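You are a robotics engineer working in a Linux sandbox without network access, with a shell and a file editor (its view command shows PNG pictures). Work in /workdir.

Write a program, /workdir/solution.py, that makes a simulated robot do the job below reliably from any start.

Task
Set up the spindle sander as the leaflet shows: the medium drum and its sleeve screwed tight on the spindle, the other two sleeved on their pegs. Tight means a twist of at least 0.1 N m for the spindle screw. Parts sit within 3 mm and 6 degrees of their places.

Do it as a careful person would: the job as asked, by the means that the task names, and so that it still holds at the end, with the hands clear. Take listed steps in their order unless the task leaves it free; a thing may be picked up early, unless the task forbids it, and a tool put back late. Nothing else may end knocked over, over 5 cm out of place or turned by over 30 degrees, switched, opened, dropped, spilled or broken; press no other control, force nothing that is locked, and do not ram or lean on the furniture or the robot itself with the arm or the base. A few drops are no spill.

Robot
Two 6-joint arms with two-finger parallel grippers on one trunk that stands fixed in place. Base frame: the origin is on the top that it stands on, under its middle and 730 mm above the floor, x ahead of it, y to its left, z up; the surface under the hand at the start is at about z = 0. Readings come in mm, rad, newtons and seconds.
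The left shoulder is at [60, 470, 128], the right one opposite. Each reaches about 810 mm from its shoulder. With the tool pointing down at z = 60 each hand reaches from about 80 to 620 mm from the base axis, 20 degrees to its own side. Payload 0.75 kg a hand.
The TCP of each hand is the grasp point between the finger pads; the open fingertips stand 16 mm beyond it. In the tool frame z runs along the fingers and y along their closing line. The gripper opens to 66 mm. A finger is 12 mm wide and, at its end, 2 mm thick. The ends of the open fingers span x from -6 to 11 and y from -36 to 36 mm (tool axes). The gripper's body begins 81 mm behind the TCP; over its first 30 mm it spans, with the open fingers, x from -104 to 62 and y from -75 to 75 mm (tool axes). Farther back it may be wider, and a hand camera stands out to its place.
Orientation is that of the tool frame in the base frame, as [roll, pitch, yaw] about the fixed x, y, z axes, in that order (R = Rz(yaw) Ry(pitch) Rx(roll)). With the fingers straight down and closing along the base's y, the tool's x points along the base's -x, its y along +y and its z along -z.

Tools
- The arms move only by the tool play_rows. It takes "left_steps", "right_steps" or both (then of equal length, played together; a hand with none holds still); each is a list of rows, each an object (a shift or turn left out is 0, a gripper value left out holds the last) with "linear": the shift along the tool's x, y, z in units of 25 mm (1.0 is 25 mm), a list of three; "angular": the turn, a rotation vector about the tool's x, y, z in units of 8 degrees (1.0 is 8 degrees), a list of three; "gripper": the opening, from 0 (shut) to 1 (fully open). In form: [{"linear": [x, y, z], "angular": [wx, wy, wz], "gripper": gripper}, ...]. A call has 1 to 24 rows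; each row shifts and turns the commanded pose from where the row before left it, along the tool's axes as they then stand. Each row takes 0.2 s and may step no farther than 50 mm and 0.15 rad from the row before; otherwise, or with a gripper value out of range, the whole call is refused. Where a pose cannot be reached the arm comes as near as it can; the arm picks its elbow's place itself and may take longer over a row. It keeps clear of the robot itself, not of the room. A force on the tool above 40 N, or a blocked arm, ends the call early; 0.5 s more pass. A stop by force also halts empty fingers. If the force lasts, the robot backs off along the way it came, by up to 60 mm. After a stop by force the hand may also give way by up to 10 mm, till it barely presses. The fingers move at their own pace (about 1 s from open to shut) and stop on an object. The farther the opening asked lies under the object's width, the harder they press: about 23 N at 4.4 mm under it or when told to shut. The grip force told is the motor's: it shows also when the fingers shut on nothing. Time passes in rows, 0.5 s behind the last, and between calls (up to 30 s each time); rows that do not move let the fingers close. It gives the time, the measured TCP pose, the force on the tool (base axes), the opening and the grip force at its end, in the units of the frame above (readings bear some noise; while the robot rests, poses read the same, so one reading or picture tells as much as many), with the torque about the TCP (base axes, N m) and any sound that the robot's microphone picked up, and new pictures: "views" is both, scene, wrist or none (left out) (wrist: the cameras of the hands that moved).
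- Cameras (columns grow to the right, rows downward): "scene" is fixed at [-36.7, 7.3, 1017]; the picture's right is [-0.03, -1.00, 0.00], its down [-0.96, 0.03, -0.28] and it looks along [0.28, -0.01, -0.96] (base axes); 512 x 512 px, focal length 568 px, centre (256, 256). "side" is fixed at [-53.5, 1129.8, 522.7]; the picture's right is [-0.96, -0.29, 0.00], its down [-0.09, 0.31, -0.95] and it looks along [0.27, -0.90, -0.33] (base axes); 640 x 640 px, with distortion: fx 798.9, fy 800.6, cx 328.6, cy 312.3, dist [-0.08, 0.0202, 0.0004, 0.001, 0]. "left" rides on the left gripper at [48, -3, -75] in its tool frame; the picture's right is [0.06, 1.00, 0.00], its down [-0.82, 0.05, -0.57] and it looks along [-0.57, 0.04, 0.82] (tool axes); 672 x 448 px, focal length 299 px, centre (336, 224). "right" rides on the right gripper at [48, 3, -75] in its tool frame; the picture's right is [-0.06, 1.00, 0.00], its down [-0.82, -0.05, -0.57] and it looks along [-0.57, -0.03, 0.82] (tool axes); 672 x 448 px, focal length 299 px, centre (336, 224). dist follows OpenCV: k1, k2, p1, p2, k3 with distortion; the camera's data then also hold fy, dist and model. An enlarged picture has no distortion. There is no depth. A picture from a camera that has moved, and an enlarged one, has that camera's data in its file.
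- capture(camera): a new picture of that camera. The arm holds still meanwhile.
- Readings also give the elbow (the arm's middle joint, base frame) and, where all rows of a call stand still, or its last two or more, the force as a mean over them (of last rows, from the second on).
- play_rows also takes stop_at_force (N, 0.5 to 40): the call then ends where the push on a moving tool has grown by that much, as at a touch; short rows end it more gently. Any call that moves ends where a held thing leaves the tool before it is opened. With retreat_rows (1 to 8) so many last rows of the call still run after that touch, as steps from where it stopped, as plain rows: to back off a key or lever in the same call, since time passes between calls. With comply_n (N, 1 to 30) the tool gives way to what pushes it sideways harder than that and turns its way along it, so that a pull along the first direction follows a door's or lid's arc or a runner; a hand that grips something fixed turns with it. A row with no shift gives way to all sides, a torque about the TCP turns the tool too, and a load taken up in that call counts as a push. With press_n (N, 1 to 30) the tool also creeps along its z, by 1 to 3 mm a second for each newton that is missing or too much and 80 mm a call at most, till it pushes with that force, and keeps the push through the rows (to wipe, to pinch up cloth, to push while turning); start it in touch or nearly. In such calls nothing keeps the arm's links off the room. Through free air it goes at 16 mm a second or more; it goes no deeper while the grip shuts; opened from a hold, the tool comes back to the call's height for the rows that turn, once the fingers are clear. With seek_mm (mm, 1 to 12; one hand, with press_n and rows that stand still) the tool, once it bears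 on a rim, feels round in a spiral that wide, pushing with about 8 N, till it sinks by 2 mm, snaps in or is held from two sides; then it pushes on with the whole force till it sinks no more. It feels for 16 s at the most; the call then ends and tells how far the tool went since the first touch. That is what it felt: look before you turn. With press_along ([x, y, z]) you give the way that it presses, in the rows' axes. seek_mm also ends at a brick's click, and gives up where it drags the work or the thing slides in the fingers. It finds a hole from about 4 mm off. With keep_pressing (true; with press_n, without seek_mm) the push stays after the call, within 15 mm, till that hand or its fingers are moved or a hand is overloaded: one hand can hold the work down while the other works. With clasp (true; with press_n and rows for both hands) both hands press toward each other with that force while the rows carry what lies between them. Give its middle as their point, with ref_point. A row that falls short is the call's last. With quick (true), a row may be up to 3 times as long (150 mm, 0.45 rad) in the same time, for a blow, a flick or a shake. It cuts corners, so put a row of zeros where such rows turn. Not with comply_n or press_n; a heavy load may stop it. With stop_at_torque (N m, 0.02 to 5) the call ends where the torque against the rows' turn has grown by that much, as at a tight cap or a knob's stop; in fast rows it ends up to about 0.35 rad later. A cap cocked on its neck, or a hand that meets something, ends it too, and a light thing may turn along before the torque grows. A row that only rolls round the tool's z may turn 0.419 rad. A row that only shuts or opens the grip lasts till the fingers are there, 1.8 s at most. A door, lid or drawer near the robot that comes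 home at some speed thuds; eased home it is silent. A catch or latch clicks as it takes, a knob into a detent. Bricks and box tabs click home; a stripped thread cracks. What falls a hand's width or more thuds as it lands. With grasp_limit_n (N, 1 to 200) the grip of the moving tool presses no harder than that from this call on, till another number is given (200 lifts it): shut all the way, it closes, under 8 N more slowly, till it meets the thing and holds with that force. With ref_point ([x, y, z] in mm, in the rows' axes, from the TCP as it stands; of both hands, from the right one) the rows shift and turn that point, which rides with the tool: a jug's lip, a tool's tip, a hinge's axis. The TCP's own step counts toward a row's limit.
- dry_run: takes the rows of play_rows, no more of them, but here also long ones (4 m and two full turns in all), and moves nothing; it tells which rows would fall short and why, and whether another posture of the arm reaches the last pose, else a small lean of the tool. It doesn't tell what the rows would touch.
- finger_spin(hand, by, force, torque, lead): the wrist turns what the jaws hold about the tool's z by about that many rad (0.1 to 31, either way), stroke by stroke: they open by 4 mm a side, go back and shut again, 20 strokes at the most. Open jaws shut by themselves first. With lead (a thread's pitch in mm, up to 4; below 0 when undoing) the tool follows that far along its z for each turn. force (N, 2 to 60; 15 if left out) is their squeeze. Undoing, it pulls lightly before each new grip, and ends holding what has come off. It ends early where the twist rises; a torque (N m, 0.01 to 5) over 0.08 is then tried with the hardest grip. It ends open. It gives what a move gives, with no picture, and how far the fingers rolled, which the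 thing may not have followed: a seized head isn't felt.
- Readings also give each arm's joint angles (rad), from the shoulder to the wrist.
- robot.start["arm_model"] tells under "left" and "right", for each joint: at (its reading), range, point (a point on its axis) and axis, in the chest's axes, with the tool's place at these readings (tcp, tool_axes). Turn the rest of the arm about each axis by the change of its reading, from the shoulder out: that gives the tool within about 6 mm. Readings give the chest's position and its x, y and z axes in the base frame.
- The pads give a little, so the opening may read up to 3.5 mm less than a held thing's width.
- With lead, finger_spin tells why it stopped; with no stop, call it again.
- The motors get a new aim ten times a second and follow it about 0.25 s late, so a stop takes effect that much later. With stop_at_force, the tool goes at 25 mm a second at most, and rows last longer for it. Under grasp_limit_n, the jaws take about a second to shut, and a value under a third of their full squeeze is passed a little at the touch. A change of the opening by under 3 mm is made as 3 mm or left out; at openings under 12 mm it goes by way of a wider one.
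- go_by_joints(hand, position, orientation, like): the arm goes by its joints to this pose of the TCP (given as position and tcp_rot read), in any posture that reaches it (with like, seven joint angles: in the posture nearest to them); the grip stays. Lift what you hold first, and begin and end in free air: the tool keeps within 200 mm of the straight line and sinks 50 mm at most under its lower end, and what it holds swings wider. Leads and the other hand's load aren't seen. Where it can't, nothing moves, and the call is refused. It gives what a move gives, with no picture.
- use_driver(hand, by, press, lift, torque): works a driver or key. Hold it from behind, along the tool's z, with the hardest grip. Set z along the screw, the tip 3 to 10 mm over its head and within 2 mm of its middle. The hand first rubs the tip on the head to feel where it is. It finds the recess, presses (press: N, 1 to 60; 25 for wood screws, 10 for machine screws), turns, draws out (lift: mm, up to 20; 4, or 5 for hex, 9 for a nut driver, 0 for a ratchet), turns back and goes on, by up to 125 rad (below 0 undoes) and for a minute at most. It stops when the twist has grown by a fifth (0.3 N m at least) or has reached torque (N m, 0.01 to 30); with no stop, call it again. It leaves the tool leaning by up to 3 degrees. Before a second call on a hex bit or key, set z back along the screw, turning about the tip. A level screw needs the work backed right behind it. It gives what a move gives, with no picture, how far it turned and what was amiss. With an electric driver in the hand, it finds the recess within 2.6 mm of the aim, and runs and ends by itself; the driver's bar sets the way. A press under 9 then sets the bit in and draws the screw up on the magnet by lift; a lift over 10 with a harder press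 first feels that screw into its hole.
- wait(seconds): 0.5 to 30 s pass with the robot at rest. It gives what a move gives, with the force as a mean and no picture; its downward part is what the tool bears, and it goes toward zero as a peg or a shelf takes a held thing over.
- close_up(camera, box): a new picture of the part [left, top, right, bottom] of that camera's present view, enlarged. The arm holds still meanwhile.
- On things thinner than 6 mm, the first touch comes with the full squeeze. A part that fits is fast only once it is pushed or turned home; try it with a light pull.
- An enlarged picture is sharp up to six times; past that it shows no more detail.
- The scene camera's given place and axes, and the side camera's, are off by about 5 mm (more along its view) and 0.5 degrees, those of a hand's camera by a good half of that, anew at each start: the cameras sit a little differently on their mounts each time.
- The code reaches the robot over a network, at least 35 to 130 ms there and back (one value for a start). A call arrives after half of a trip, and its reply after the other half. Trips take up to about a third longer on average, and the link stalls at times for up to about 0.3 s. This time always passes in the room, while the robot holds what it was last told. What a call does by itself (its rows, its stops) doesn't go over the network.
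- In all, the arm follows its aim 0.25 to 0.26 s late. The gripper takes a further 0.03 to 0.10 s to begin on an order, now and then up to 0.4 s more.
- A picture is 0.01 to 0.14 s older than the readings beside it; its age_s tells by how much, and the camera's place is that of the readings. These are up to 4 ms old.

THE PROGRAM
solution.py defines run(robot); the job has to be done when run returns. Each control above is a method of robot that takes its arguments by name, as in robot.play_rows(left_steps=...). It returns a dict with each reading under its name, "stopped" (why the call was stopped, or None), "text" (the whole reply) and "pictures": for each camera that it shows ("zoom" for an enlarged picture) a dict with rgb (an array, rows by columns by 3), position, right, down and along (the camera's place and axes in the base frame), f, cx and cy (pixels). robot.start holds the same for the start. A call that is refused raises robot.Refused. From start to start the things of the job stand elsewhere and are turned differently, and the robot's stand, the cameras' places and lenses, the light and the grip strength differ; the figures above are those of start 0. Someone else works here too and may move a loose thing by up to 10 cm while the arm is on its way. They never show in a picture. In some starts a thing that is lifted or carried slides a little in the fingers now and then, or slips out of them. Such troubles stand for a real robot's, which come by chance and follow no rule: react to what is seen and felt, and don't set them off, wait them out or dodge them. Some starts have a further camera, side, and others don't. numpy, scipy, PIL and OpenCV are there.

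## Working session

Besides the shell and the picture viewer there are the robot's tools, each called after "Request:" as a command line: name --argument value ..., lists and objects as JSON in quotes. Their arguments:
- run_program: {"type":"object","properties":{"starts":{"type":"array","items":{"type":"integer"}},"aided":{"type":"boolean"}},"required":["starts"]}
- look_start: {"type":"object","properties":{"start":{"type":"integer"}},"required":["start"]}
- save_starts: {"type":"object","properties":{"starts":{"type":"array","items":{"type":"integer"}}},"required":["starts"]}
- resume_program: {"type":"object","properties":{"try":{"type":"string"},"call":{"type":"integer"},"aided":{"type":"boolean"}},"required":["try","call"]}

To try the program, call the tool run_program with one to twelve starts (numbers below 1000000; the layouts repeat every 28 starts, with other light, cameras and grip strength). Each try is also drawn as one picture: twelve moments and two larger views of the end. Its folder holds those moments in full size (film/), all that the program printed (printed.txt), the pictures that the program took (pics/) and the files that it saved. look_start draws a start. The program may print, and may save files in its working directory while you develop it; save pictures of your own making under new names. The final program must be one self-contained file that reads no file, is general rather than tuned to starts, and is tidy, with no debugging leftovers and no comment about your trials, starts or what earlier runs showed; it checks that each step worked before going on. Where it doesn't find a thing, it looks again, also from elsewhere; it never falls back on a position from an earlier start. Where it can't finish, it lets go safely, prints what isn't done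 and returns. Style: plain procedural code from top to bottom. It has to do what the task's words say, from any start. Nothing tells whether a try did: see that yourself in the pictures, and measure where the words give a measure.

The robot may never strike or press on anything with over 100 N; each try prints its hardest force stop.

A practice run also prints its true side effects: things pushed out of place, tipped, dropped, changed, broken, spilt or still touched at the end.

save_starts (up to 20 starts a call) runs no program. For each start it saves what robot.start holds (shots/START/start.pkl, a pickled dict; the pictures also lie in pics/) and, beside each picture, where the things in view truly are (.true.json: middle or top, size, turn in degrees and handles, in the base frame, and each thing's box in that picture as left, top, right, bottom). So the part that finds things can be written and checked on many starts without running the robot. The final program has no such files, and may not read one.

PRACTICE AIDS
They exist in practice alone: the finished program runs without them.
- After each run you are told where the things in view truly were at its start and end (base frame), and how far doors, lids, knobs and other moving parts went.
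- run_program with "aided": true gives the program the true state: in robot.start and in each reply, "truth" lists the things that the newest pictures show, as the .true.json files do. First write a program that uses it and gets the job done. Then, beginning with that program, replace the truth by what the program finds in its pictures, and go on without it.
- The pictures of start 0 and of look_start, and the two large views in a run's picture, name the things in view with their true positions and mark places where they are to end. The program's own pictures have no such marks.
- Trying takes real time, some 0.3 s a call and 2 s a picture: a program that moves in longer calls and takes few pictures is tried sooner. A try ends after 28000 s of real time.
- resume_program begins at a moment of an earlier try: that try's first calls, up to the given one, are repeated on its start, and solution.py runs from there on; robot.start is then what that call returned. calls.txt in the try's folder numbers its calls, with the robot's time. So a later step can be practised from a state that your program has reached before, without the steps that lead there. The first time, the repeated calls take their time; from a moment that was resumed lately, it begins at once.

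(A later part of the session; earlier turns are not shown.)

View /workdir/v/m.png

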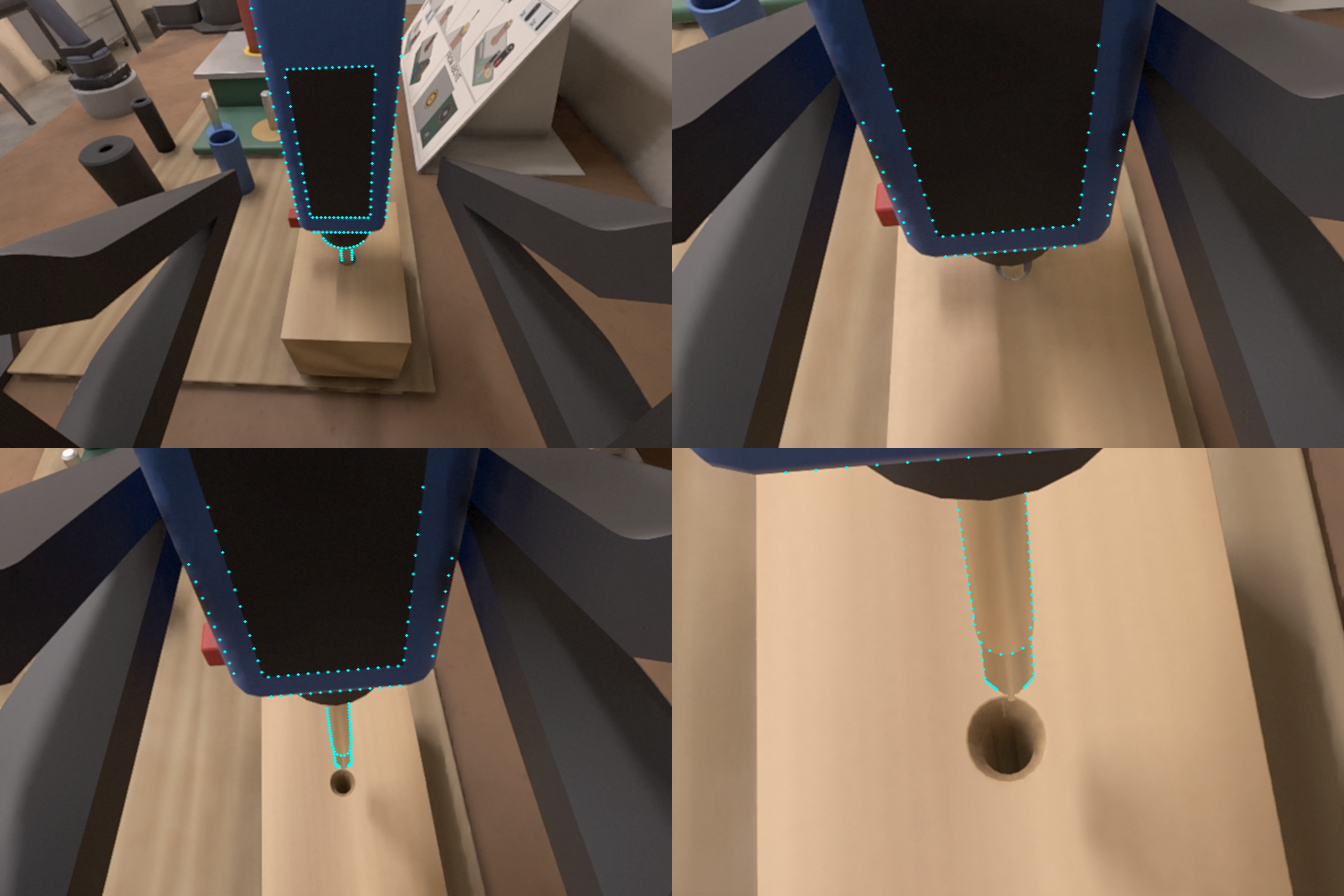

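```bash
cd /workdir && wc -l src/*.py && cat src/a_const.py src/b_geom.py src/c_edges.py
```

```text
   98 src/a_const.py
   95 src/b_geom.py
  326 src/c_edges.py
  114 src/d_arm.py
  124 src/e_room.py
  178 src/f_look.py
  233 src/g_survey.py
  107 src/h_plan.py
  212 src/i_work.py
 1487 total
"""Sets up the spindle sander as its leaflet shows.

The scene camera maps the bench. Each arm is then calibrated against the sander, and every part is
picked and fitted by matching its known outline in the hand's camera. Lengths are in mm and angles in
rad. A pose is a 4 x 4 matrix in the base frame. A part's origin is the middle of its lower end, with z
along its axis. The sander's origin is where the spindle meets the table's top, with x toward the pegs.
"""
from types import SimpleNamespace as Record

import cv2
import numpy as np
from scipy.optimize import least_squares
from scipy.spatial.transform import Rotation

UP = np.array([0.0, 0.0, 1.0])
DEG = np.pi / 180

# The arms.
HANDS = ('left', 'right')
SIDE = {'left': 1, 'right': -1}
SHOULDER = {'left': np.array([60.0, 470.0, 128.0]), 'right': np.array([60.0, -470.0, 128.0])}
UPPER_ARM, FOREARM, HAND_LENGTH, ELBOW_BEND = 305.94, 300.0, 199.7, 0.1974
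JOINT_LOW = np.array([-1.6, -1.2, 0.42, -2.6, 0.3, -2.95])
JOINT_HIGH = np.array([2.2, 1.15, 2.8, 2.6, 2.12, 2.95])
JOINT_SWEEP = np.array([500, 500, 400, 250, 250, 250])
RUN_UP = np.array([0.017, -0.03, -0.03, -0.024, 0.02, 0.02])
FULL_OPENING, PAD_GIVE = 66.0, 0.4
FINGER_TIP = np.array([3.0, 0.0, 16.2])
PARKED = np.array([170.0, 0.0, 200.0])
OFFSET_DOUBT = np.array([0.015, 0.02, 0.03, 0.04, 0.04, 0.04])
MOUNT_DOUBT = np.array([0.004, 0.006, 0.004])
SANDER_DOUBT = np.array([10, 10, 2, 0.03, 0.03, 0.03])

# The hand's shape. A finger's sections: way back from its end, its span in x and its faces beyond the opening.
FINGER_SECTIONS = ((0, -2, 8, 0, 2), (12, -6, 10, 1, 8), (25, -11, 13, 2, 14), (40, -16, 16, 4, 21),
                   (58, -20, 20, 4, 29), (78, -24, 24, 4, 36))
HAND_BLOCKS = (((-24, -75, -111), (24, 75, -81), (3, 7, 2)), ((32, -20, -100), (66, 20, -66), (3, 3, 2)),
               ((-110, -25, -135), (-45, 25, -96), (4, 3, 2)), ((-40, -40, -175), (40, 40, -125), (3, 3, 2)))
LINK_RADIUS, POLE_RADIUS, POLE_TOP, FOOT_RADIUS, FOOT_TOP = 50.0, 45.0, 900.0, 110.0, 40.0
FINGER_END_POINTS, SURFACES = 16, 4
HEADINGS = np.arange(0, 360, 15) * DEG

# The sander.
TABLE_HALF = (85.0, 80.0)
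HOLE_RADIUS, HOLE_FLOOR = 31.0, -8.0
SPINDLE_RADIUS, SPINDLE_TOP, DRUM_TOP = 6.35, 70.5, 67.0
PLATE_TOP, PLATE_END, PLATE_HALF, SANDER_FOOT = -55.0, 180.0, 69.5, -69.5
LARGE_PEG, SMALL_PEG, PEG_TOP = (138.5, 32.5), (138.5, -45.2), -6.0
LARGE_PAD, SMALL_PAD = 30.4, 17.3

# The bench and the board that the things stand on.
BENCH_MIDDLE, WORK_HALF, TILE = np.array([350.0, 0.0, 0.0]), (310, 540), 300
BOARD_HALF, BOARD_TOP, SANDER_LEVEL = (160.0, 400.0), 12.0, 82.0
STANDS = {'washer': (35, 190, 8), 'throat ring': (29, 275, 10)}
TOOL_BLOCK, BLOCK_HALF, BLOCK_TOP, DRIVER_HALF, DRIVER_TOP = (100, -340, 0), (35, 52.5), 70, (27, 25), 228
SCREW_STAND, SCREW_STAND_RADIUS, SCREW_STAND_TOP = (-35, 185, 0), 12, 14
LEAFLET_FOOT, LEAFLET_LEAN, LEAFLET_HALF, LEAFLET_HEIGHT = 202, 27 * DEG, 210, 297

# Brightness, redness and yellowness of each material against the bench: the usual values and their spread.
COLOURS = {'black': ((-1.0, -0.19, -0.3), (0.6, 0.1, 0.12)), 'steel': ((0.1, -0.17, -0.27), (0.8, 0.09, 0.1)),
           'red': ((-0.9, 0.68, -0.05), (1.0, 0.2, 0.2)), 'yellow': ((0.0, 0.03, 1.1), (0.7, 0.15, 0.35)),
           'brass': ((0.1, 0.0, 0.52), (0.8, 0.16, 0.2)), 'brown': ((-0.7, 0.13, 0.28), (0.7, 0.09, 0.11)),
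           'blue': ((-0.8, -0.55, -0.8), (1.0, 0.18, 0.25))}

# The parts, in the leaflet's order. r, bore and h: radii and height. rim and mouth: their chamfers. The tool's
# point pad grips the axis at the height grip. On the sander a part enters at the level entry and rests at
# seat, while the fingers stay above the level stop.
TALL = dict(pad=(3, 0, 8), grip=57.5, stop=PLATE_TOP, squeeze=8)
DRUM = dict(TALL, bore=6.9, h=70.0, rim=2.0, mouth=1.0, colour='black')
SLEEVE = dict(TALL, h=69.0, rim=0.3, mouth=0.4)
FLAT = dict(pad=FINGER_TIP, rim=0.85, mouth=0.95, squeeze=200)
PARTS = {
    'washer': Record(**FLAT, r=21.5, bore=6.85, h=5.0, colour='steel', grip=-0.5,
                     seat=(0, 0, HOLE_FLOOR), entry=SPINDLE_TOP, stop=-5.0),
    'medium drum': Record(**DRUM, r=19.05, seat=(0, 0, HOLE_FLOOR + 5), entry=SPINDLE_TOP),
    'medium sleeve': Record(**SLEEVE, r=21.5, bore=19.6, colour='red', seat=(0, 0, HOLE_FLOOR + 5), entry=DRUM_TOP),
    'throat ring': Record(**FLAT, r=30.0, bore=23.0, h=8.0, colour='yellow', grip=2.5,
                          seat=(0, 0, HOLE_FLOOR), entry=DRUM_TOP, stop=0.0),
    'clamp disc': Record(**FLAT, r=17.0, bore=3.45, h=9.0, colour='brass', grip=2.5,
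                         seat=(0, 0, DRUM_TOP), entry=SPINDLE_TOP, stop=DRUM_TOP),
    'screw': Record(pad=(4, 0, 13), r=5.5, bore=0.0, h=24.0, rim=0.7, mouth=0.0, colour='steel', grip=21.4, squeeze=200,
                    seat=(0, 0, DRUM_TOP + 9 - 20), entry=DRUM_TOP + 9, stop=DRUM_TOP + 15),
    'large drum': Record(**DRUM, r=25.4, seat=(*LARGE_PEG, PLATE_TOP), entry=PEG_TOP),
    'small drum': Record(**DRUM, r=12.7, seat=(*SMALL_PEG, PLATE_TOP), entry=PEG_TOP),
    'large sleeve': Record(**SLEEVE, r=27.85, bore=25.95, colour='brown', seat=(*LARGE_PEG, PLATE_TOP),
                           entry=PLATE_TOP + 70),
    'small sleeve': Record(**SLEEVE, r=15.15, bore=13.25, colour='blue', seat=(*SMALL_PEG, PLATE_TOP),
                           entry=PLATE_TOP + 70),
}

# The electric screwdriver. Its origin is the bit's tip, and its black patches face along x. It runs when pressed.
DRIVER = Record(pad=(3, 0, 3), grip=178.0, r=21.0, h=220.0, squeeze=200)
THINGS = {**PARTS, 'driver': DRIVER}
HANDLE_LOW, HANDLE_ROUND, PATCH_HALF, PATCH_LOW, PATCH_TOP = 112.7, 5.1, 13.8, 127.5, 190.0
NOSE_LOW, SHAFT_RADIUS, SOCKET_RADIUS, SOCKET_DEPTH, DRIVER_LEAN = 86.0, 3.4, 4.9, 64.0, -76 * DEG
METALS = ('steel', 'brass')
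SHANK_RADIUS, SHANK_LENGTH, HEAD_FACE, HEAD_RECESS, DISC_RECESS = 2.9, 20.0, 4.42, 2.88, 4.25
SCREW_TILT = 81.5 * DEG


# ---------------------------------------------------------------- poses and kinematics

def turn(vector):
    return cv2.Rodrigues(np.asarray(vector, float))[0]


def turn_vector(matrix):
    return Rotation.from_matrix(matrix).as_rotvec()


def frame(axes=np.eye(3), origin=(0, 0, 0)):
    pose = np.eye(4)
    pose[:3, :3], pose[:3, 3] = axes, origin
    return pose


def invert(pose):
    return frame(pose[:3, :3].T, -pose[:3, :3].T @ pose[:3, 3])


def nudge(step):
    """The pose of a small shift and turn, given as six numbers."""
    return frame(turn(step[3:6]), step[:3])


def shifted(pose, shift):
    return frame(pose[:3, :3], pose[:3, 3] + shift)


def carry(pose, points):
    return np.asarray(points, float) @ pose[:3, :3].T + pose[:3, 3]


def unit(vector):
    return vector / (np.linalg.norm(vector, axis=-1, keepdims=True) + 1e-12)


def angle_between(a, b):
    return np.arccos(np.clip(unit(a) @ unit(b), -1, 1))


def swing(a, b):
    """The shortest turn that takes direction a to direction b."""
    return turn(unit(np.cross(a, b) + [1e-9, 0, 0]) * angle_between(a, b))


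def about_z(angle):
    c, s = np.cos(angle), np.sin(angle)
    return np.array([[c, -s, 0], [s, c, 0], [0, 0, 1]])


def about_y(angle):
    c, s = np.cos(angle), np.sin(angle)
    return np.array([[c, 0, s], [0, 1, 0], [-s, 0, c]])


def pointing_down(heading, lean=0.0):
    """Tool axes with the camera looking toward the heading and the fingers leaning the same way."""
    return about_z(heading) @ about_y(np.pi - lean)


def elbow_of(hand, q):
    return SHOULDER[hand] + about_z(-SIDE[hand] * q[0]) @ about_y(q[1] + ELBOW_BEND) @ (UPPER_ARM * UP)


def tool_of(hand, q):
    s = -SIDE[hand]
    forearm = about_z(s * q[0]) @ about_y(q[1] + q[2])
    axes = forearm @ about_z(s * q[3]) @ about_y(q[4]) @ about_z(s * q[5])
    return frame(axes, elbow_of(hand, q) + FOREARM * forearm[:, 2] + HAND_LENGTH * axes[:, 2])


def joints_of(hand, tool):
    """Joint angles for a tool pose, elbow up; the arm is stretched toward a pose that is too far."""
    s = -SIDE[hand]
    wrist = tool[:3, 3] - HAND_LENGTH * tool[:3, 2] - SHOULDER[hand]
    span = np.clip(np.linalg.norm(wrist), 50, UPPER_ARM + FOREARM - 1e-6)
    heading = np.arctan2(wrist[1], wrist[0])
    upper = np.arctan2(np.hypot(wrist[0], wrist[1]), wrist[2]) - np.arccos(
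        (UPPER_ARM ** 2 + span ** 2 - FOREARM ** 2) / (2 * UPPER_ARM * span))
    bend = np.arccos((span ** 2 - UPPER_ARM ** 2 - FOREARM ** 2) / (2 * UPPER_ARM * FOREARM))
    m = (about_z(heading) @ about_y(upper + bend)).T @ tool[:3, :3]
    return np.array([s * heading, upper - ELBOW_BEND, bend + ELBOW_BEND, s * np.arctan2(m[1, 2], m[0, 2]),
                     np.arccos(np.clip(m[2, 2], -1, 1)), s * np.arctan2(m[2, 1], -m[2, 0])])


def joint_room(q):
    """How far the joint nearest to its limit is from it."""
    return min((q - JOINT_LOW).min(), (JOINT_HIGH - q).min())


def heading_from(hand, point):
    return np.arctan2(point[1] - SHOULDER[hand][1], point[0] - SHOULDER[hand][0])


# ---------------------------------------------------------------- outlines: rows of point and tangent

def line_edges(a, b, count):
    a, b = np.array(a, float), np.array(b, float)
    steps = (np.arange(count)[:, None] + 0.5) / count
    return np.c_[a + steps * (b - a), np.tile(unit(b - a), (count, 1))]


def circle_edges(centre, radius, count):
    angles = (np.arange(count) + 0.5) * 2 * np.pi / count
    c, s = np.cos(angles), np.sin(angles)
    return np.c_[centre + radius * np.c_[c, s, 0 * c], -s, c, 0 * c]


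def flank_edges(centre, radius, low, high, eye, count):
    """The two straight sides of an upright cylinder as they show from the eye."""
    dx, dy = eye[0] - centre[0], eye[1] - centre[1]
    if np.hypot(dx, dy) < radius + 1:
        return np.zeros((0, 6))
    angles = np.arctan2(dy, dx) + np.array([-1, 1]) * np.arccos(radius / np.hypot(dx, dy))
    feet = np.array(centre[:2]) + radius * np.c_[np.cos(angles), np.sin(angles)]
    return np.vstack([line_edges([*foot, low], [*foot, high], count) for foot in feet])


def behind_cylinder(points, eye, radius, low, high):
    """Which points an upright cylinder about the z axis hides from the eye."""
    ray = eye - points
    rise = np.where(np.abs(ray[:, 2]) < 1e-6, 1e-6, ray[:, 2])
    ends = np.sort(np.c_[low - points[:, 2], high - points[:, 2]] / rise[:, None], axis=1)
    first, last = np.maximum(ends[:, 0], 0), np.minimum(ends[:, 1], 1)
    nearest = -(points[:, :2] * ray[:, :2]).sum(1) / ((ray[:, :2] ** 2).sum(1) + 1e-9)
    closest = points[:, :2] + np.clip(nearest, first, last)[:, None] * ray[:, :2]
    return (first < last) & (np.linalg.norm(closest, axis=1) < radius)


def rim_edges(profile, eye, count):
    """Where the circles of a turned profile, given as (radius, z) corners, are outline from the eye."""
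    profile = np.array(profile, float)
    faces = np.diff(profile, axis=0)
    found = []
    for (radius, z), before, after in zip(profile[1:-1], faces[:-1], faces[1:]):
        edges = circle_edges([0, 0, z], radius, count)
        ray = eye - edges[:, :3]
        outward = (ray[:, :2] * edges[:, :2]).sum(1) / radius
        facing = [face[1] * outward - face[0] * ray[:, 2] for face in (before, after)]
        found.append(edges[facing[0] * facing[1] < 0])
    return np.vstack(found)


def screw_edges(eye, shank=True):
    part = PARTS['screw']
    head = np.vstack([rim_edges([(0, SHANK_LENGTH), (part.r, SHANK_LENGTH), (part.r, part.h - 1.3),
                                 (HEAD_FACE, part.h), (0, part.h)], eye, 28),
                      flank_edges((0, 0), part.r, SHANK_LENGTH, part.h - 1.3, eye, 2)])
    if eye[2] > part.h + 0.25 * np.hypot(*eye[:2]):
        face = circle_edges([0, 0, part.h], HEAD_FACE, 22)
        head = np.vstack([head, face[face[:, :2] @ eye[:2] > 0], circle_edges([0, 0, part.h], HEAD_RECESS, 16)])
    if not shank:
        return head
    shank = np.vstack([rim_edges([(0, 0), (SHANK_RADIUS - part.rim, 0), (SHANK_RADIUS, part.rim),
                                  (SHANK_RADIUS, SHANK_LENGTH)], eye, 24),
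                       flank_edges((0, 0), SHANK_RADIUS, 1, SHANK_LENGTH - 0.5, eye, 16)])
    return np.vstack([shank[~behind_cylinder(shank[:, :3], eye, part.r + 0.2, SHANK_LENGTH, part.h)],
                      head[~behind_cylinder(head[:, :3], eye, SHANK_RADIUS + 0.2, 0, SHANK_LENGTH)]])


def part_edges(name, eye):
    """A part's outline and the mouth of its bore as they show from the eye, in the part's frame."""
    if name == 'screw':
        return screw_edges(eye)
    p = PARTS[name]
    edges = [rim_edges([(0, 0), (p.r - p.rim, 0), (p.r, p.rim), (p.r, p.h - p.rim), (p.r - p.rim, p.h), (0, p.h)],
                       eye, 56),
             flank_edges((0, 0), p.r, p.rim, p.h - p.rim, eye, max(1, int(p.h / 4)))]
    if not -5 < eye[2] < p.h + 5:
        near, far = (p.h - p.mouth, p.mouth) if eye[2] > 0 else (p.mouth, p.h - p.mouth)
        far = DISC_RECESS if name == 'clamp disc' else far
        bore = circle_edges([0, 0, far], p.bore, int(20 + p.bore))
        through = bore[:, :2] + (eye[:2] - bore[:, :2]) * (near - far) / (eye[2] - far)
        edges += [circle_edges([0, 0, near], p.bore, int(12 + p.bore)),
                  bore[np.linalg.norm(through, axis=1) < p.bore - 0.5]]
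    if p.colour in METALS:
        level = p.h if eye[2] > 0 else 0
        face = circle_edges([0, 0, level], p.r - p.rim, 56)
        edges += [face[face[:, :2] @ eye[:2] > p.r ** 2], circle_edges([0, 0, level], p.bore + p.mouth, 16)]
    return np.vstack(edges)


def behind_handle(points, eye):
    """Which points the driver's handle hides from an eye that faces its patch."""
    flat = DRIVER.r - HANDLE_ROUND
    return np.any([behind_cylinder(points - [flat, y, 0], eye - [flat, y, 0], HANDLE_ROUND + 1.5, HANDLE_LOW + 1, DRIVER.h)
                   for y in np.linspace(-flat, flat, 7)], axis=0)


def driver_edges(eye, lowest=0):
    """The driver's outline above a level, as it shows from an eye that faces its patch."""
    flat, low = DRIVER.r - HANDLE_ROUND, HANDLE_LOW + HANDLE_ROUND
    sides = np.vstack([flank_edges((flat, y), HANDLE_ROUND, low, DRIVER.h - HANDLE_ROUND, eye, 20) for y in (-flat, flat)])
    ray = unit((eye - [flat, 0, low]) * [1, 0, 1])
    foot = np.array([flat, 0, low]) + HANDLE_ROUND * np.array([ray[2], 0, -ray[0]])
    patch = [(DRIVER.r, y, z) for y, z in ((-PATCH_HALF, PATCH_LOW), (PATCH_HALF, PATCH_LOW), (PATCH_HALF, PATCH_TOP),
                                           (-PATCH_HALF, PATCH_TOP))]
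    shaft = flank_edges((0, 0), SHAFT_RADIUS, max(lowest, 12), NOSE_LOW, eye, 40)
    return np.vstack([sides[np.abs(sides[:, 1]) > flat], line_edges(foot - [0, flat, 0], foot + [0, flat, 0], 14),
                      *(line_edges(a, b, 14) for a, b in zip(patch, np.roll(patch, 1, 0))),
                      shaft[~behind_handle(shaft[:, :3], eye)]])


def sander_edges(eye, fitted=()):
    """The sander's sharp edges that show from the eye while the named parts are on it."""
    a, b = TABLE_HALF
    edges = []
    for s in (-1, 1):
        z = HOLE_FLOOR if s * eye[0] > a else 0
        edges.append(line_edges([s * a, -b, z], [s * a, b, z], 24))
        z = HOLE_FLOOR if s * eye[1] > b else 0
        edges.append(line_edges([-a, s * b, z], [a, s * b, z], 24))
    hole = circle_edges([0, 0, 0], HOLE_RADIUS, 44)
    edges.append(hole[((eye[:2] - hole[:, :2]) * hole[:, :2]).sum(1) > -HOLE_RADIUS * 35])
    if 'medium drum' not in fitted:
        edges.append(circle_edges([0, 0, SPINDLE_TOP - 0.5], 3.15, 14))
    low = [circle_edges([*LARGE_PEG, PLATE_TOP], LARGE_PAD, 36), circle_edges([*SMALL_PEG, PLATE_TOP], SMALL_PAD, 26)]
    if eye[0] < PLATE_END:
        low.append(line_edges([PLATE_END, -62, PLATE_TOP - 1], [PLATE_END, 62, PLATE_TOP - 1], 14))
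    for s in (-1, 1):
        if s * eye[1] < PLATE_HALF:
            low.append(line_edges([90, s * PLATE_HALF, PLATE_TOP - 1], [172, s * PLATE_HALF, PLATE_TOP - 1], 9))
    low = np.vstack(low)
    through = low[:, :2] + (eye[:2] - low[:, :2]) * (HOLE_FLOOR / 2 - low[:, 2:3]) / (eye[2] - low[:, 2:3])
    edges = np.vstack(edges + [low[(np.abs(through) > np.add(TABLE_HALF, 4)).any(1)]])
    posts = [((0, 0), SPINDLE_RADIUS, HOLE_FLOOR, SPINDLE_TOP - 3), (LARGE_PEG, SPINDLE_RADIUS, PLATE_TOP, PEG_TOP),
             (SMALL_PEG, SPINDLE_RADIUS, PLATE_TOP, PEG_TOP)]
    posts += [(p.seat[:2], p.r, p.seat[2], p.seat[2] + p.h) for p in map(PARTS.get, fitted) if p.h > 30]
    for (x, y), radius, bottom, top in posts:
        edges = edges[~behind_cylinder(edges[:, :3] - [x, y, 0], eye - [x, y, 0], radius + 1, bottom, top)]
    return edges


def rectangle_edges(centre, half, spacing):
    corners = np.add(centre, np.array([[-1, -1, 0], [1, -1, 0], [1, 1, 0], [-1, 1, 0]]) * [*half, 0])
    return np.vstack([line_edges(a, b, int(np.linalg.norm(b - a) / spacing)) for a, b in zip(corners, np.roll(corners, 1, 0))])


def board_edges(eye):
    return np.vstack([rectangle_edges([0, 0, 0], BOARD_HALF, 14),
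                      rectangle_edges(TOOL_BLOCK + BLOCK_TOP * UP, BLOCK_HALF, 14)])


def leaflet_edges(eye):
    """The lower part of the leaflet's border, about the middle of its foot."""
    left, right, upward = [0, LEAFLET_HALF, 0], [0, -LEAFLET_HALF, 0], about_y(LEAFLET_LEAN) @ (120 * UP)
    return np.vstack([line_edges(left, right, 40), line_edges(left, left + upward, 20), line_edges(right, right + upward, 20)])


def finger_corners(opening, side):
    """The line that bounds a finger in its hand's camera: outer edge, tip and inner edge, in tool axes."""
    y = opening / 2 + np.array([15.9, 1.1, 0, 0, 3.5])
    return np.c_[[13.6, 8, 8, -2, -14.4], side * y, [-13.6, 16.4, 16.4, 16.2, -18.8]]


def finger_edges(opening):
    corners = [finger_corners(opening, side) for side in (-1, 1)]
    return np.vstack([line_edges(c[i], c[i + 1], count) for c in corners for i, count in ((0, 14), (2, 8), (3, 14))])


# ---------------------------------------------------------------- matching outlines to pictures

def project(pic, points):
    """Pixels of points given in the camera's frame."""
    return points[..., :2] / np.maximum(points[..., 2:], 1e-3) * pic.f + pic.centre


def project_edges(pic, pose, edges):
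    """Pixels and unit tangents of a thing's edges, for its pose in the camera's frame."""
    pixels = project(pic, carry(pose, edges[:, :3]))
    return pixels, unit(project(pic, carry(pose, edges[:, :3] + 0.1 * edges[:, 3:])) - pixels)


def in_sight(pic, points, held=True):
    """Which points, in the camera's frame, lie in the picture and behind neither fingers nor held part."""
    pixels = np.round(np.clip(project(pic, points), -1e4, 1e4)).astype(int)
    rows, columns = pic.free.shape
    seen = (points[:, 2] > 20) & (pixels >= 0).all(1) & (pixels < [columns, rows]).all(1)
    seen[seen] = pic.free[pixels[seen, 1], pixels[seen, 0]]
    if held and pic.held is not None:
        part, back = THINGS[pic.held[0]], invert(pic.held[1])
        points, eye = carry(back, points), back[:3, 3]
        seen &= ~behind_cylinder(points, eye, SHAFT_RADIUS + 0.5 if part is DRIVER else part.r + 1.5, -1, part.h + 1)
        if part is DRIVER:
            seen &= ~behind_handle(points, eye)
    return seen


def visible_edges(pic, pose, outline, held=True):
    edges = outline(invert(pose)[:3, 3])
    return edges[in_sight(pic, carry(pose, edges[:, :3]), held)]


def sample(image, pixels):
    return cv2.remap(image, pixels.astype(np.float32), None, cv2.INTER_LINEAR, borderMode=cv2.BORDER_REPLICATE)


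def search_across(pic, pixels, tangents, reach):
    """For each pixel the normal, the way along it to the clearest colour step, and that step's size."""
    normals = tangents[:, ::-1] * [1, -1]
    offsets = np.arange(-reach - 1.5, reach + 1.6, 0.5)
    grid = pixels[:, None] + offsets[None, :, None] * normals[:, None]
    profile = sum(sample(pic.image, grid + k * tangents[:, None]) for k in (-1.2, 0, 1.2)) / 3
    step = np.linalg.norm(profile[:, 4:] - profile[:, :-4], axis=2)
    before, here, after = step[:, :-2], step[:, 1:-1], step[:, 2:]
    offsets = offsets[3:-3]
    peaks = here * (here >= before) * (here >= after)
    best = np.argmax(np.sqrt(peaks) * np.exp(-0.5 * (offsets / reach) ** 2), axis=1)
    a, b, c, size = (values[np.arange(len(best)), best] for values in (before, here, after, peaks))
    return normals, offsets[best] + 0.25 * np.clip((a - c) / np.minimum(a - 2 * b + c, -1e-6), -1, 1), size


def fit_outline(pic, pose, outline, doubt, reaches=(6, 4, 3, 2), held=True):
    """Refines a pose in the camera's frame. doubt gives the leeway of its six numbers, in its own axes.

    Returns the pose, the share of the visible outline that lies on an edge, and how many points do.
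    """
    start, share, count = pose, 0.0, 0
    stiffness = np.diag(1 / np.square(doubt))
    for reach in reaches:
        edges = visible_edges(pic, pose, outline, held)
        if len(edges) < 12:
            return pose, 0.0, 0
        pixels, tangents = project_edges(pic, pose, edges)
        normals, offsets, size = search_across(pic, pixels, tangents, reach)
        goal = (pixels * normals).sum(1) + offsets
        trust = np.clip((size - 3) / 12, 0, 1)
        for width in (reach / 2, reach / 3, reach / 4, reach / 4):
            points = carry(pose, edges[:, :3])
            miss = (project(pic, points) * normals).sum(1) - goal
            depth = points[:, 2:]
            slope = np.c_[normals, -(points[:, :2] * normals).sum(1) / depth[:, 0]] * pic.f / depth @ pose[:3, :3]
            jacobian = np.c_[slope, np.cross(edges[:, :3], slope)]
            weight = trust / (1 + (miss / width) ** 2) ** 2
            strayed = invert(start) @ pose
            pull = stiffness @ np.r_[strayed[:3, 3], turn_vector(strayed[:3, :3])]
            pose = pose @ nudge(-np.linalg.solve(jacobian.T @ (weight[:, None] * jacobian) + stiffness,
                                                 jacobian.T @ (weight * miss) + pull))
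        count = int(((np.abs(miss) < 1.0) & (size > 5)).sum())
        share = count / len(edges)
    return pose, share, count


def edge_maps(pic):
    """For eight directions, how clearly the picture shows an edge that runs that way."""
    if pic.maps is None:
        image = cv2.GaussianBlur(pic.image, (0, 0), 1.2)
        across, down = cv2.Sobel(image, -1, 1, 0) / 8, cv2.Sobel(image, -1, 0, 1) / 8
        xx, xy, yy = (across * across).sum(2), (across * down).sum(2), (down * down).sum(2)
        slopes = [np.sqrt(np.maximum(s * s * xx - 2 * s * c * xy + c * c * yy, 0))
                  for c, s in zip(np.cos(np.arange(8) * np.pi / 8), np.sin(np.arange(8) * np.pi / 8))]
        maps = np.array([np.clip(slopes[i] - slopes[(i + 4) % 8] - 0.5, 0, None) for i in range(8)], np.float32)
        pic.maps = np.pad(maps / (maps + 3) * pic.free, ((0, 0), (1, 1), (1, 1)))
    return pic.maps


def edge_support(pic, pixels, tangents, shifts):
    """The mean edge clarity under the pixels for each of the shifts."""
    maps = edge_maps(pic)
    way = np.round(np.arctan2(tangents[:, 1], tangents[:, 0]) / np.pi * 8).astype(int) % 8
    at = np.round(pixels).astype(int)[None] + shifts[:, None] + 1
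    columns, rows = np.clip(at[..., 0], 0, maps.shape[2] - 1), np.clip(at[..., 1], 0, maps.shape[1] - 1)
    return maps[way[None], rows, columns].mean(1)


def slide_outline(pic, poses, outline, reach, held=True):
    """Slides each candidate pose over the picture by up to reach pixels; returns the best match."""
    steps = np.arange(-(reach // 2) * 2, reach + 1, 2).astype(int)
    shifts = np.stack(np.meshgrid(steps, steps), -1).reshape(-1, 2)
    best, found = -1.0, poses[0]
    for pose in poses:
        edges = visible_edges(pic, pose, outline, held)
        if len(edges) < 12:
            continue
        support = edge_support(pic, *project_edges(pic, pose, edges), shifts)
        support *= 1 - 0.1 * (shifts ** 2).sum(1) / reach ** 2
        if support.max() > best:
            middle = carry(pose, edges[:, :3].mean(0))
            moved = middle + np.append(shifts[support.argmax()] * middle[2] / pic.f, 0)
            best, found = support.max(), shifted(pose, moved - middle)
    return found


def variants(pose, centre, scales=(1,), turns=((0, 0, 0),)):
    """A pose moved along the line of sight to its centre and turned about that centre, in its own axes."""
    middle = carry(pose, centre)
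    return [shifted(pose @ frame(turn(v), centre - turn(v) @ centre), (scale - 1) * middle)
            for scale in scales for v in turns]


def as_picture(raw):
    """A picture ready for matching, with its camera's pose as told."""
    u, _, v = np.linalg.svd(np.array([raw['right'], raw['down'], raw['along']], float).T)
    rgb = np.ascontiguousarray(raw['rgb'])
    free = np.zeros(rgb.shape[:2], bool)
    free[3:-3, 3:-3] = True
    gain = np.clip(110 / max(np.percentile(rgb, 70), 1), 1, 2.5)
    return Record(rgb=rgb, image=cv2.GaussianBlur(rgb.astype(np.float32), (0, 0), 0.7) * np.float32(gain),
                  f=raw['f'], centre=np.array([raw['cx'], raw['cy']]) - 0.5, view=frame(u @ v, raw['position']),
                  free=free, held=None, maps=None)


def mask_fingers(pic, mount, opening):
    mask = np.zeros(pic.free.shape, np.uint8)
    for side in (-1, 1):
        c = project(pic, carry(invert(mount), finger_corners(opening, side)))
        below = c[4] + 8 * (c[4] - c[3])
        polygon = np.vstack([c, below, [side * 6000, below[1]], [side * 6000, c[0, 1]]])
        cv2.fillPoly(mask, [polygon.round().astype(np.int32)], 1)
    margin = 2 * int(2 + pic.f / 200) + 1
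    pic.free &= cv2.dilate(mask, np.ones((margin, margin), np.uint8)) == 0


def nominal_mount(hand):
    s = SIDE[hand]
    u, _, v = np.linalg.svd(np.array([[0.0597 * s, 0.9982, 0], [-0.8167, 0.0488 * s, -0.575],
                                      [-0.574, 0.0343 * s, 0.818]]).T)
    return frame(u @ v, [47.5, -3.0 * s, -75.3])
```

```bash
cd /workdir && cat src/d_arm.py src/e_room.py
```

```text
# ---------------------------------------------------------------- moving an arm

def new_arm(robot, hand):
    """An arm's state. q and aim are joint angles as read and as commanded; offsets make q the true ones."""
    arm = Record(robot=robot, hand=hand, camera=as_picture(robot.start['pictures'][hand]), mount=nominal_mount(hand),
                 offsets=np.zeros(6), trim=np.zeros(6), held=None, grasp=None)
    take_readings(arm, robot.start)
    arm.aim = arm.q.copy()
    return arm


def take_readings(arm, reply):
    DBG.t, DBG.reply = reply['t'], reply  #DBG
    arm.q = np.delete(reply[arm.hand + '_joint angles'], 2)
    arm.width = reply[arm.hand + '_grip_width']
    arm.force = np.array(reply[arm.hand + '_wrist_force'])
    arm.stopped = reply.get('stopped')


def tool_now(arm):
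    return tool_of(arm.hand, arm.q + arm.offsets)


def tool_aimed(arm):
    """Where the tool would be if it had followed its last order."""
    return tool_of(arm.hand, arm.aim - arm.trim + arm.offsets)


def rows_between(a, b):
    """Rows that take the commanded pose from a to b within the limits of a row."""
    step = invert(a) @ b
    spin = turn_vector(step[:3, :3])
    count = int(max(np.linalg.norm(step[:3, 3]) / 49, np.linalg.norm(spin) / 0.148)) + 1
    return [{'linear': (turn(spin * i / count).T @ step[:3, 3] / count / 25).tolist(),
             'angular': (spin / count / DEG / 8).tolist()} for i in range(count)]


def follow(arm, path, opening=None, **options):
    """Moves through a list of true joint vectors. Returns whether the move ran to its end."""
    rows = []
    for q in path:
        aim = q - arm.offsets + arm.trim
        rows += rows_between(tool_of(arm.hand, arm.aim), tool_of(arm.hand, aim))
        arm.aim = aim
    if opening is not None:
        rows[0]['gripper'] = float(np.clip(opening / FULL_OPENING, 0, 1))
    for first in range(0, len(rows), 24):
        take_readings(arm, arm.robot.play_rows(**{arm.hand + '_steps': rows[first:first + 24]}, **options))
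        if arm.stopped:
            log('STOP', DBG.t, arm.hand, arm.stopped)  #DBG
            arm.aim = arm.q.copy()
            return False
    return True


def eased(length, step):
    """Fractions of a way in steps of at most the given size, slower at both ends."""
    ramp = np.linspace(0, 1, int(1.35 * length / step) + 2)[1:]
    return ramp - 0.35 * np.sin(2 * np.pi * ramp) / (2 * np.pi)


def straight_path(hand, start, goal, step):
    spin, shift = turn_vector(start[:3, :3].T @ goal[:3, :3]), goal[:3, 3] - start[:3, 3]
    return [joints_of(hand, frame(start[:3, :3] @ turn(f * spin), start[:3, 3] + f * shift))
            for f in eased(max(np.linalg.norm(shift), 200 * np.linalg.norm(spin)), step)]


def joint_path(corners, step):
    """Eased steps through the corners of a way in joint space."""
    corners = np.array(corners)
    marks = np.r_[0, np.cumsum(np.linalg.norm(np.diff(corners, axis=0) * JOINT_SWEEP, axis=1) + 1e-6)]
    return np.transpose([np.interp(eased(marks[-1], step) * marks[-1], marks, joint) for joint in corners.T])


def go_straight(arm, goal, step=20, **options):
    return follow(arm, straight_path(arm.hand, tool_aimed(arm), goal, step), **options)


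def come_down(arm, goal, gain=0.7):
    """Reaches a pose in free air and learns how far the joints lag there.

    Each joint arrives from beyond the play of its friction, and in the direction that it needs to go on
    downward. That makes the lag repeatable.
    """
    q, above = joints_of(arm.hand, goal), shifted(goal, 20 * UP)
    back = joints_of(arm.hand, above) - q
    back = np.where(np.abs(back) > 0.008, np.sign(back), np.sign(RUN_UP)) * np.clip(np.abs(back), np.abs(RUN_UP), 0.12)
    start = tool_aimed(arm)
    if np.linalg.norm(start[:3, 3] - goal[:3, 3]) > 36:
        path = straight_path(arm.hand, start, above, 18)
    else:
        path = [(arm.aim - arm.trim + arm.offsets + q + back) / 2]
    if not follow(arm, path + [q + share * back for share in (1, 1, 0.85, 0.55, 0.25, 0.07, 0)]):
        return False
    arm.trim = np.clip(arm.trim + gain * (arm.aim - arm.trim - arm.q), -0.06, 0.06)
    return True


def set_opening(arm, opening, **options):
    rows = [{'gripper': float(np.clip(opening / FULL_OPENING, 0, 1))}, {}]
    take_readings(arm, arm.robot.play_rows(**{arm.hand + '_steps': rows}, **options))


def roll(arm, angle, step=0.4, **options):
    """Rolls the tool about its own axis, with the last joint alone. Returns whether the move ran to its end."""
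    count = int(abs(angle) / step) + 1
    rows = [{'angular': [0, 0, angle / count / DEG / 8]}] * count
    take_readings(arm, arm.robot.play_rows(**{arm.hand + '_steps': rows}, **options))
    arm.aim = arm.aim - [0, 0, 0, 0, 0, SIDE[arm.hand] * angle]
    if arm.stopped:
        arm.aim = arm.q.copy()
    return not arm.stopped


# ---------------------------------------------------------------- keeping clear

def box(pose, low, high):
    low, high = np.array(low, float), np.array(high, float)
    return pose @ frame(origin=(low + high) / 2), (high - low) / 2, False


def slab(pose, half, low, high):
    return box(pose, (*np.negative(half), low), (*half, high))


def cylinder(pose, radius, low, high):
    return pose @ frame(origin=(0, 0, (low + high) / 2)), np.array([radius, radius, (high - low) / 2]), True


def seat_pose(sander, name, level=None):
    x, y, z = PARTS[name].seat
    return sander @ frame(origin=(x, y, z if level is None else level))


def middle_of(name, pose):
    return carry(pose, PARTS[name].h / 2 * UP)


def sander_solids(cell):
    """The sander with the parts that are on it."""
    sander = cell.sander
    return [slab(sander, TABLE_HALF, SANDER_FOOT, 0),
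            box(sander, (0, -PLATE_HALF, SANDER_FOOT), (PLATE_END, PLATE_HALF, PLATE_TOP)),
            cylinder(sander, SPINDLE_RADIUS, 0, SPINDLE_TOP),
            *(cylinder(sander @ frame(origin=(*peg, 0)), SPINDLE_RADIUS, PLATE_TOP, PEG_TOP)
              for peg in (LARGE_PEG, SMALL_PEG)),
            *(cylinder(seat_pose(sander, name), PARTS[name].r, 0, PARTS[name].h) for name in cell.fitted)]


def fixed_solids(cell):
    """What else stands on the bench. A leaflet that was not seen is taken to stand all along the board."""
    block = cell.board @ frame(origin=TOOL_BLOCK)
    leaflet, half = cell.leaflet, LEAFLET_HALF
    if leaflet is None:
        leaflet, half = cell.board @ frame(origin=(LEAFLET_FOOT, 0, -BOARD_TOP)), BOARD_HALF[1]
    return [slab(block, BLOCK_HALF, 0, BLOCK_TOP), slab(block, DRIVER_HALF, 0, DRIVER_TOP),
            cylinder(cell.board @ frame(origin=SCREW_STAND), SCREW_STAND_RADIUS, 0, SCREW_STAND_TOP),
            box(leaflet @ frame(about_y(LEAFLET_LEAN)), (0, -half, 0), (60, half, LEAFLET_HEIGHT)),
            cylinder(np.eye(4), POLE_RADIUS, 0, POLE_TOP),
            *(cylinder(frame(origin=SHOULDER[hand] * [1, 1, 0]), FOOT_RADIUS, 0, FOOT_TOP) for hand in HANDS)]


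def solids_of(cell, arm=None, but=None):
    """Everything that an arm has to keep clear of, as boxes and cylinders, apart from the named part."""
    found = [slab(np.eye(4), (1500, 1500), -50, 0), slab(cell.board, BOARD_HALF, -BOARD_TOP, 0),
             *sander_solids(cell), *fixed_solids(cell)]
    found += [cylinder(pose, PARTS[name].r + 3, 0, PARTS[name].h) for name, pose in cell.parts.items() if name != but]
    found += [cylinder(tool_now(other), 120, -350, 20) for other in cell.arms if arm and other is not arm]
    return Record(back=np.array([invert(pose) for pose, _, _ in found]), half=np.array([s[1] for s in found]),
                  round=np.array([s[2] for s in found]))


def distances(solids, points):
    """The distance of each point from each solid, below zero inside it."""
    local = np.abs(np.asarray(points) @ solids.back[:, :3, :3].transpose(0, 2, 1) + solids.back[:, None, :3, 3])
    local[solids.round, :, 0] = np.linalg.norm(local[solids.round, :, :2], axis=2)
    local[solids.round, :, 1] = 0
    beyond = local - solids.half[:, None]
    return np.linalg.norm(np.maximum(beyond, 0), axis=2) + np.minimum(beyond.max(2), 0)


def hand_shape(opening, held=None, grasp=None):
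    """Points of the hand and of what it holds, in tool axes, each with the room that it needs."""
    points = [(x, side * (opening / 2 + y), FINGER_TIP[2] - back, min(back / 6, 6))
              for back, low, high, inner, outer in FINGER_SECTIONS
              for side in (-1, 1) for x in (low, high) for y in (inner, outer)]
    for low, high, counts in HAND_BLOCKS:
        grid = np.meshgrid(*[np.linspace(*span) for span in zip(low, high, counts)], [8])
        points += list(np.stack(grid, -1).reshape(-1, 4))
    if held:
        part = THINGS[held]
        rims = np.vstack([circle_edges([0, 0, z], part.r, 10)[:, :3] for z in (0, part.h / 2, part.h)])
        points += list(np.c_[carry(grasp, rims), np.zeros(len(rims))])
    return np.array(points)


def room_to(solids, hand, q, shape):
    """The room left between each solid and each point of an arm that stands at these true joint angles."""
    tool = tool_of(hand, q)
    links = np.linspace(carry(tool, [0, 0, -HAND_LENGTH]), elbow_of(hand, q), 6)
    return distances(solids, np.vstack([carry(tool, shape[:, :3]), links])) - np.r_[shape[:, 3], [LINK_RADIUS] * 6]


def clearance(solids, hand, q, shape):
    return room_to(solids, hand, q, shape).min()


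def raised(q, angle):
    """Joint angles with the arm swung up about its shoulder and the hand's slant kept as far as it can be."""
    return np.clip(q + [0, -angle, 0, 0, angle * np.cos(q[3]), 0], np.minimum(q, JOINT_LOW), np.maximum(q, JOINT_HIGH))


def travel(cell, arm, goal, opening=None):
    """Takes the tool through free air to a pose, by the lowest way that keeps well clear."""
    solids = solids_of(cell, arm, arm.held)
    shape = hand_shape(max(arm.width, opening or 0), arm.held, arm.grasp)
    first, last = arm.aim - arm.trim + arm.offsets, joints_of(arm.hand, goal)
    ends = [clearance(solids, arm.hand, q, shape) for q in (first, last)]
    best, way = -np.inf, None
    for a, b in sorted(np.ndindex(5, 5), key=sum):
        path = joint_path([first, raised(first, 0.11 * a), raised(last, 0.11 * b), last], 25 if arm.held else 38)
        spare = min(clearance(solids, arm.hand, q, shape) - min(
            25, *(end - 2 + 0.1 * np.linalg.norm((q - at) * JOINT_SWEEP) for end, at in zip(ends, (first, last))))
            for q in path)
        if spare > best:
            best, way = spare, path
        if spare >= 0:
            break
    log('travel', arm.hand, a, b, round(best, 1), np.round(ends))  #DBG
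    return follow(arm, way, opening)


def park(cell, arm):
    goal = frame(pointing_down(0), SHOULDER[arm.hand] + PARKED)
    if np.linalg.norm(tool_now(arm)[:3, 3] - goal[:3, 3]) > 30:
        travel(cell, arm, goal, FULL_OPENING)
```

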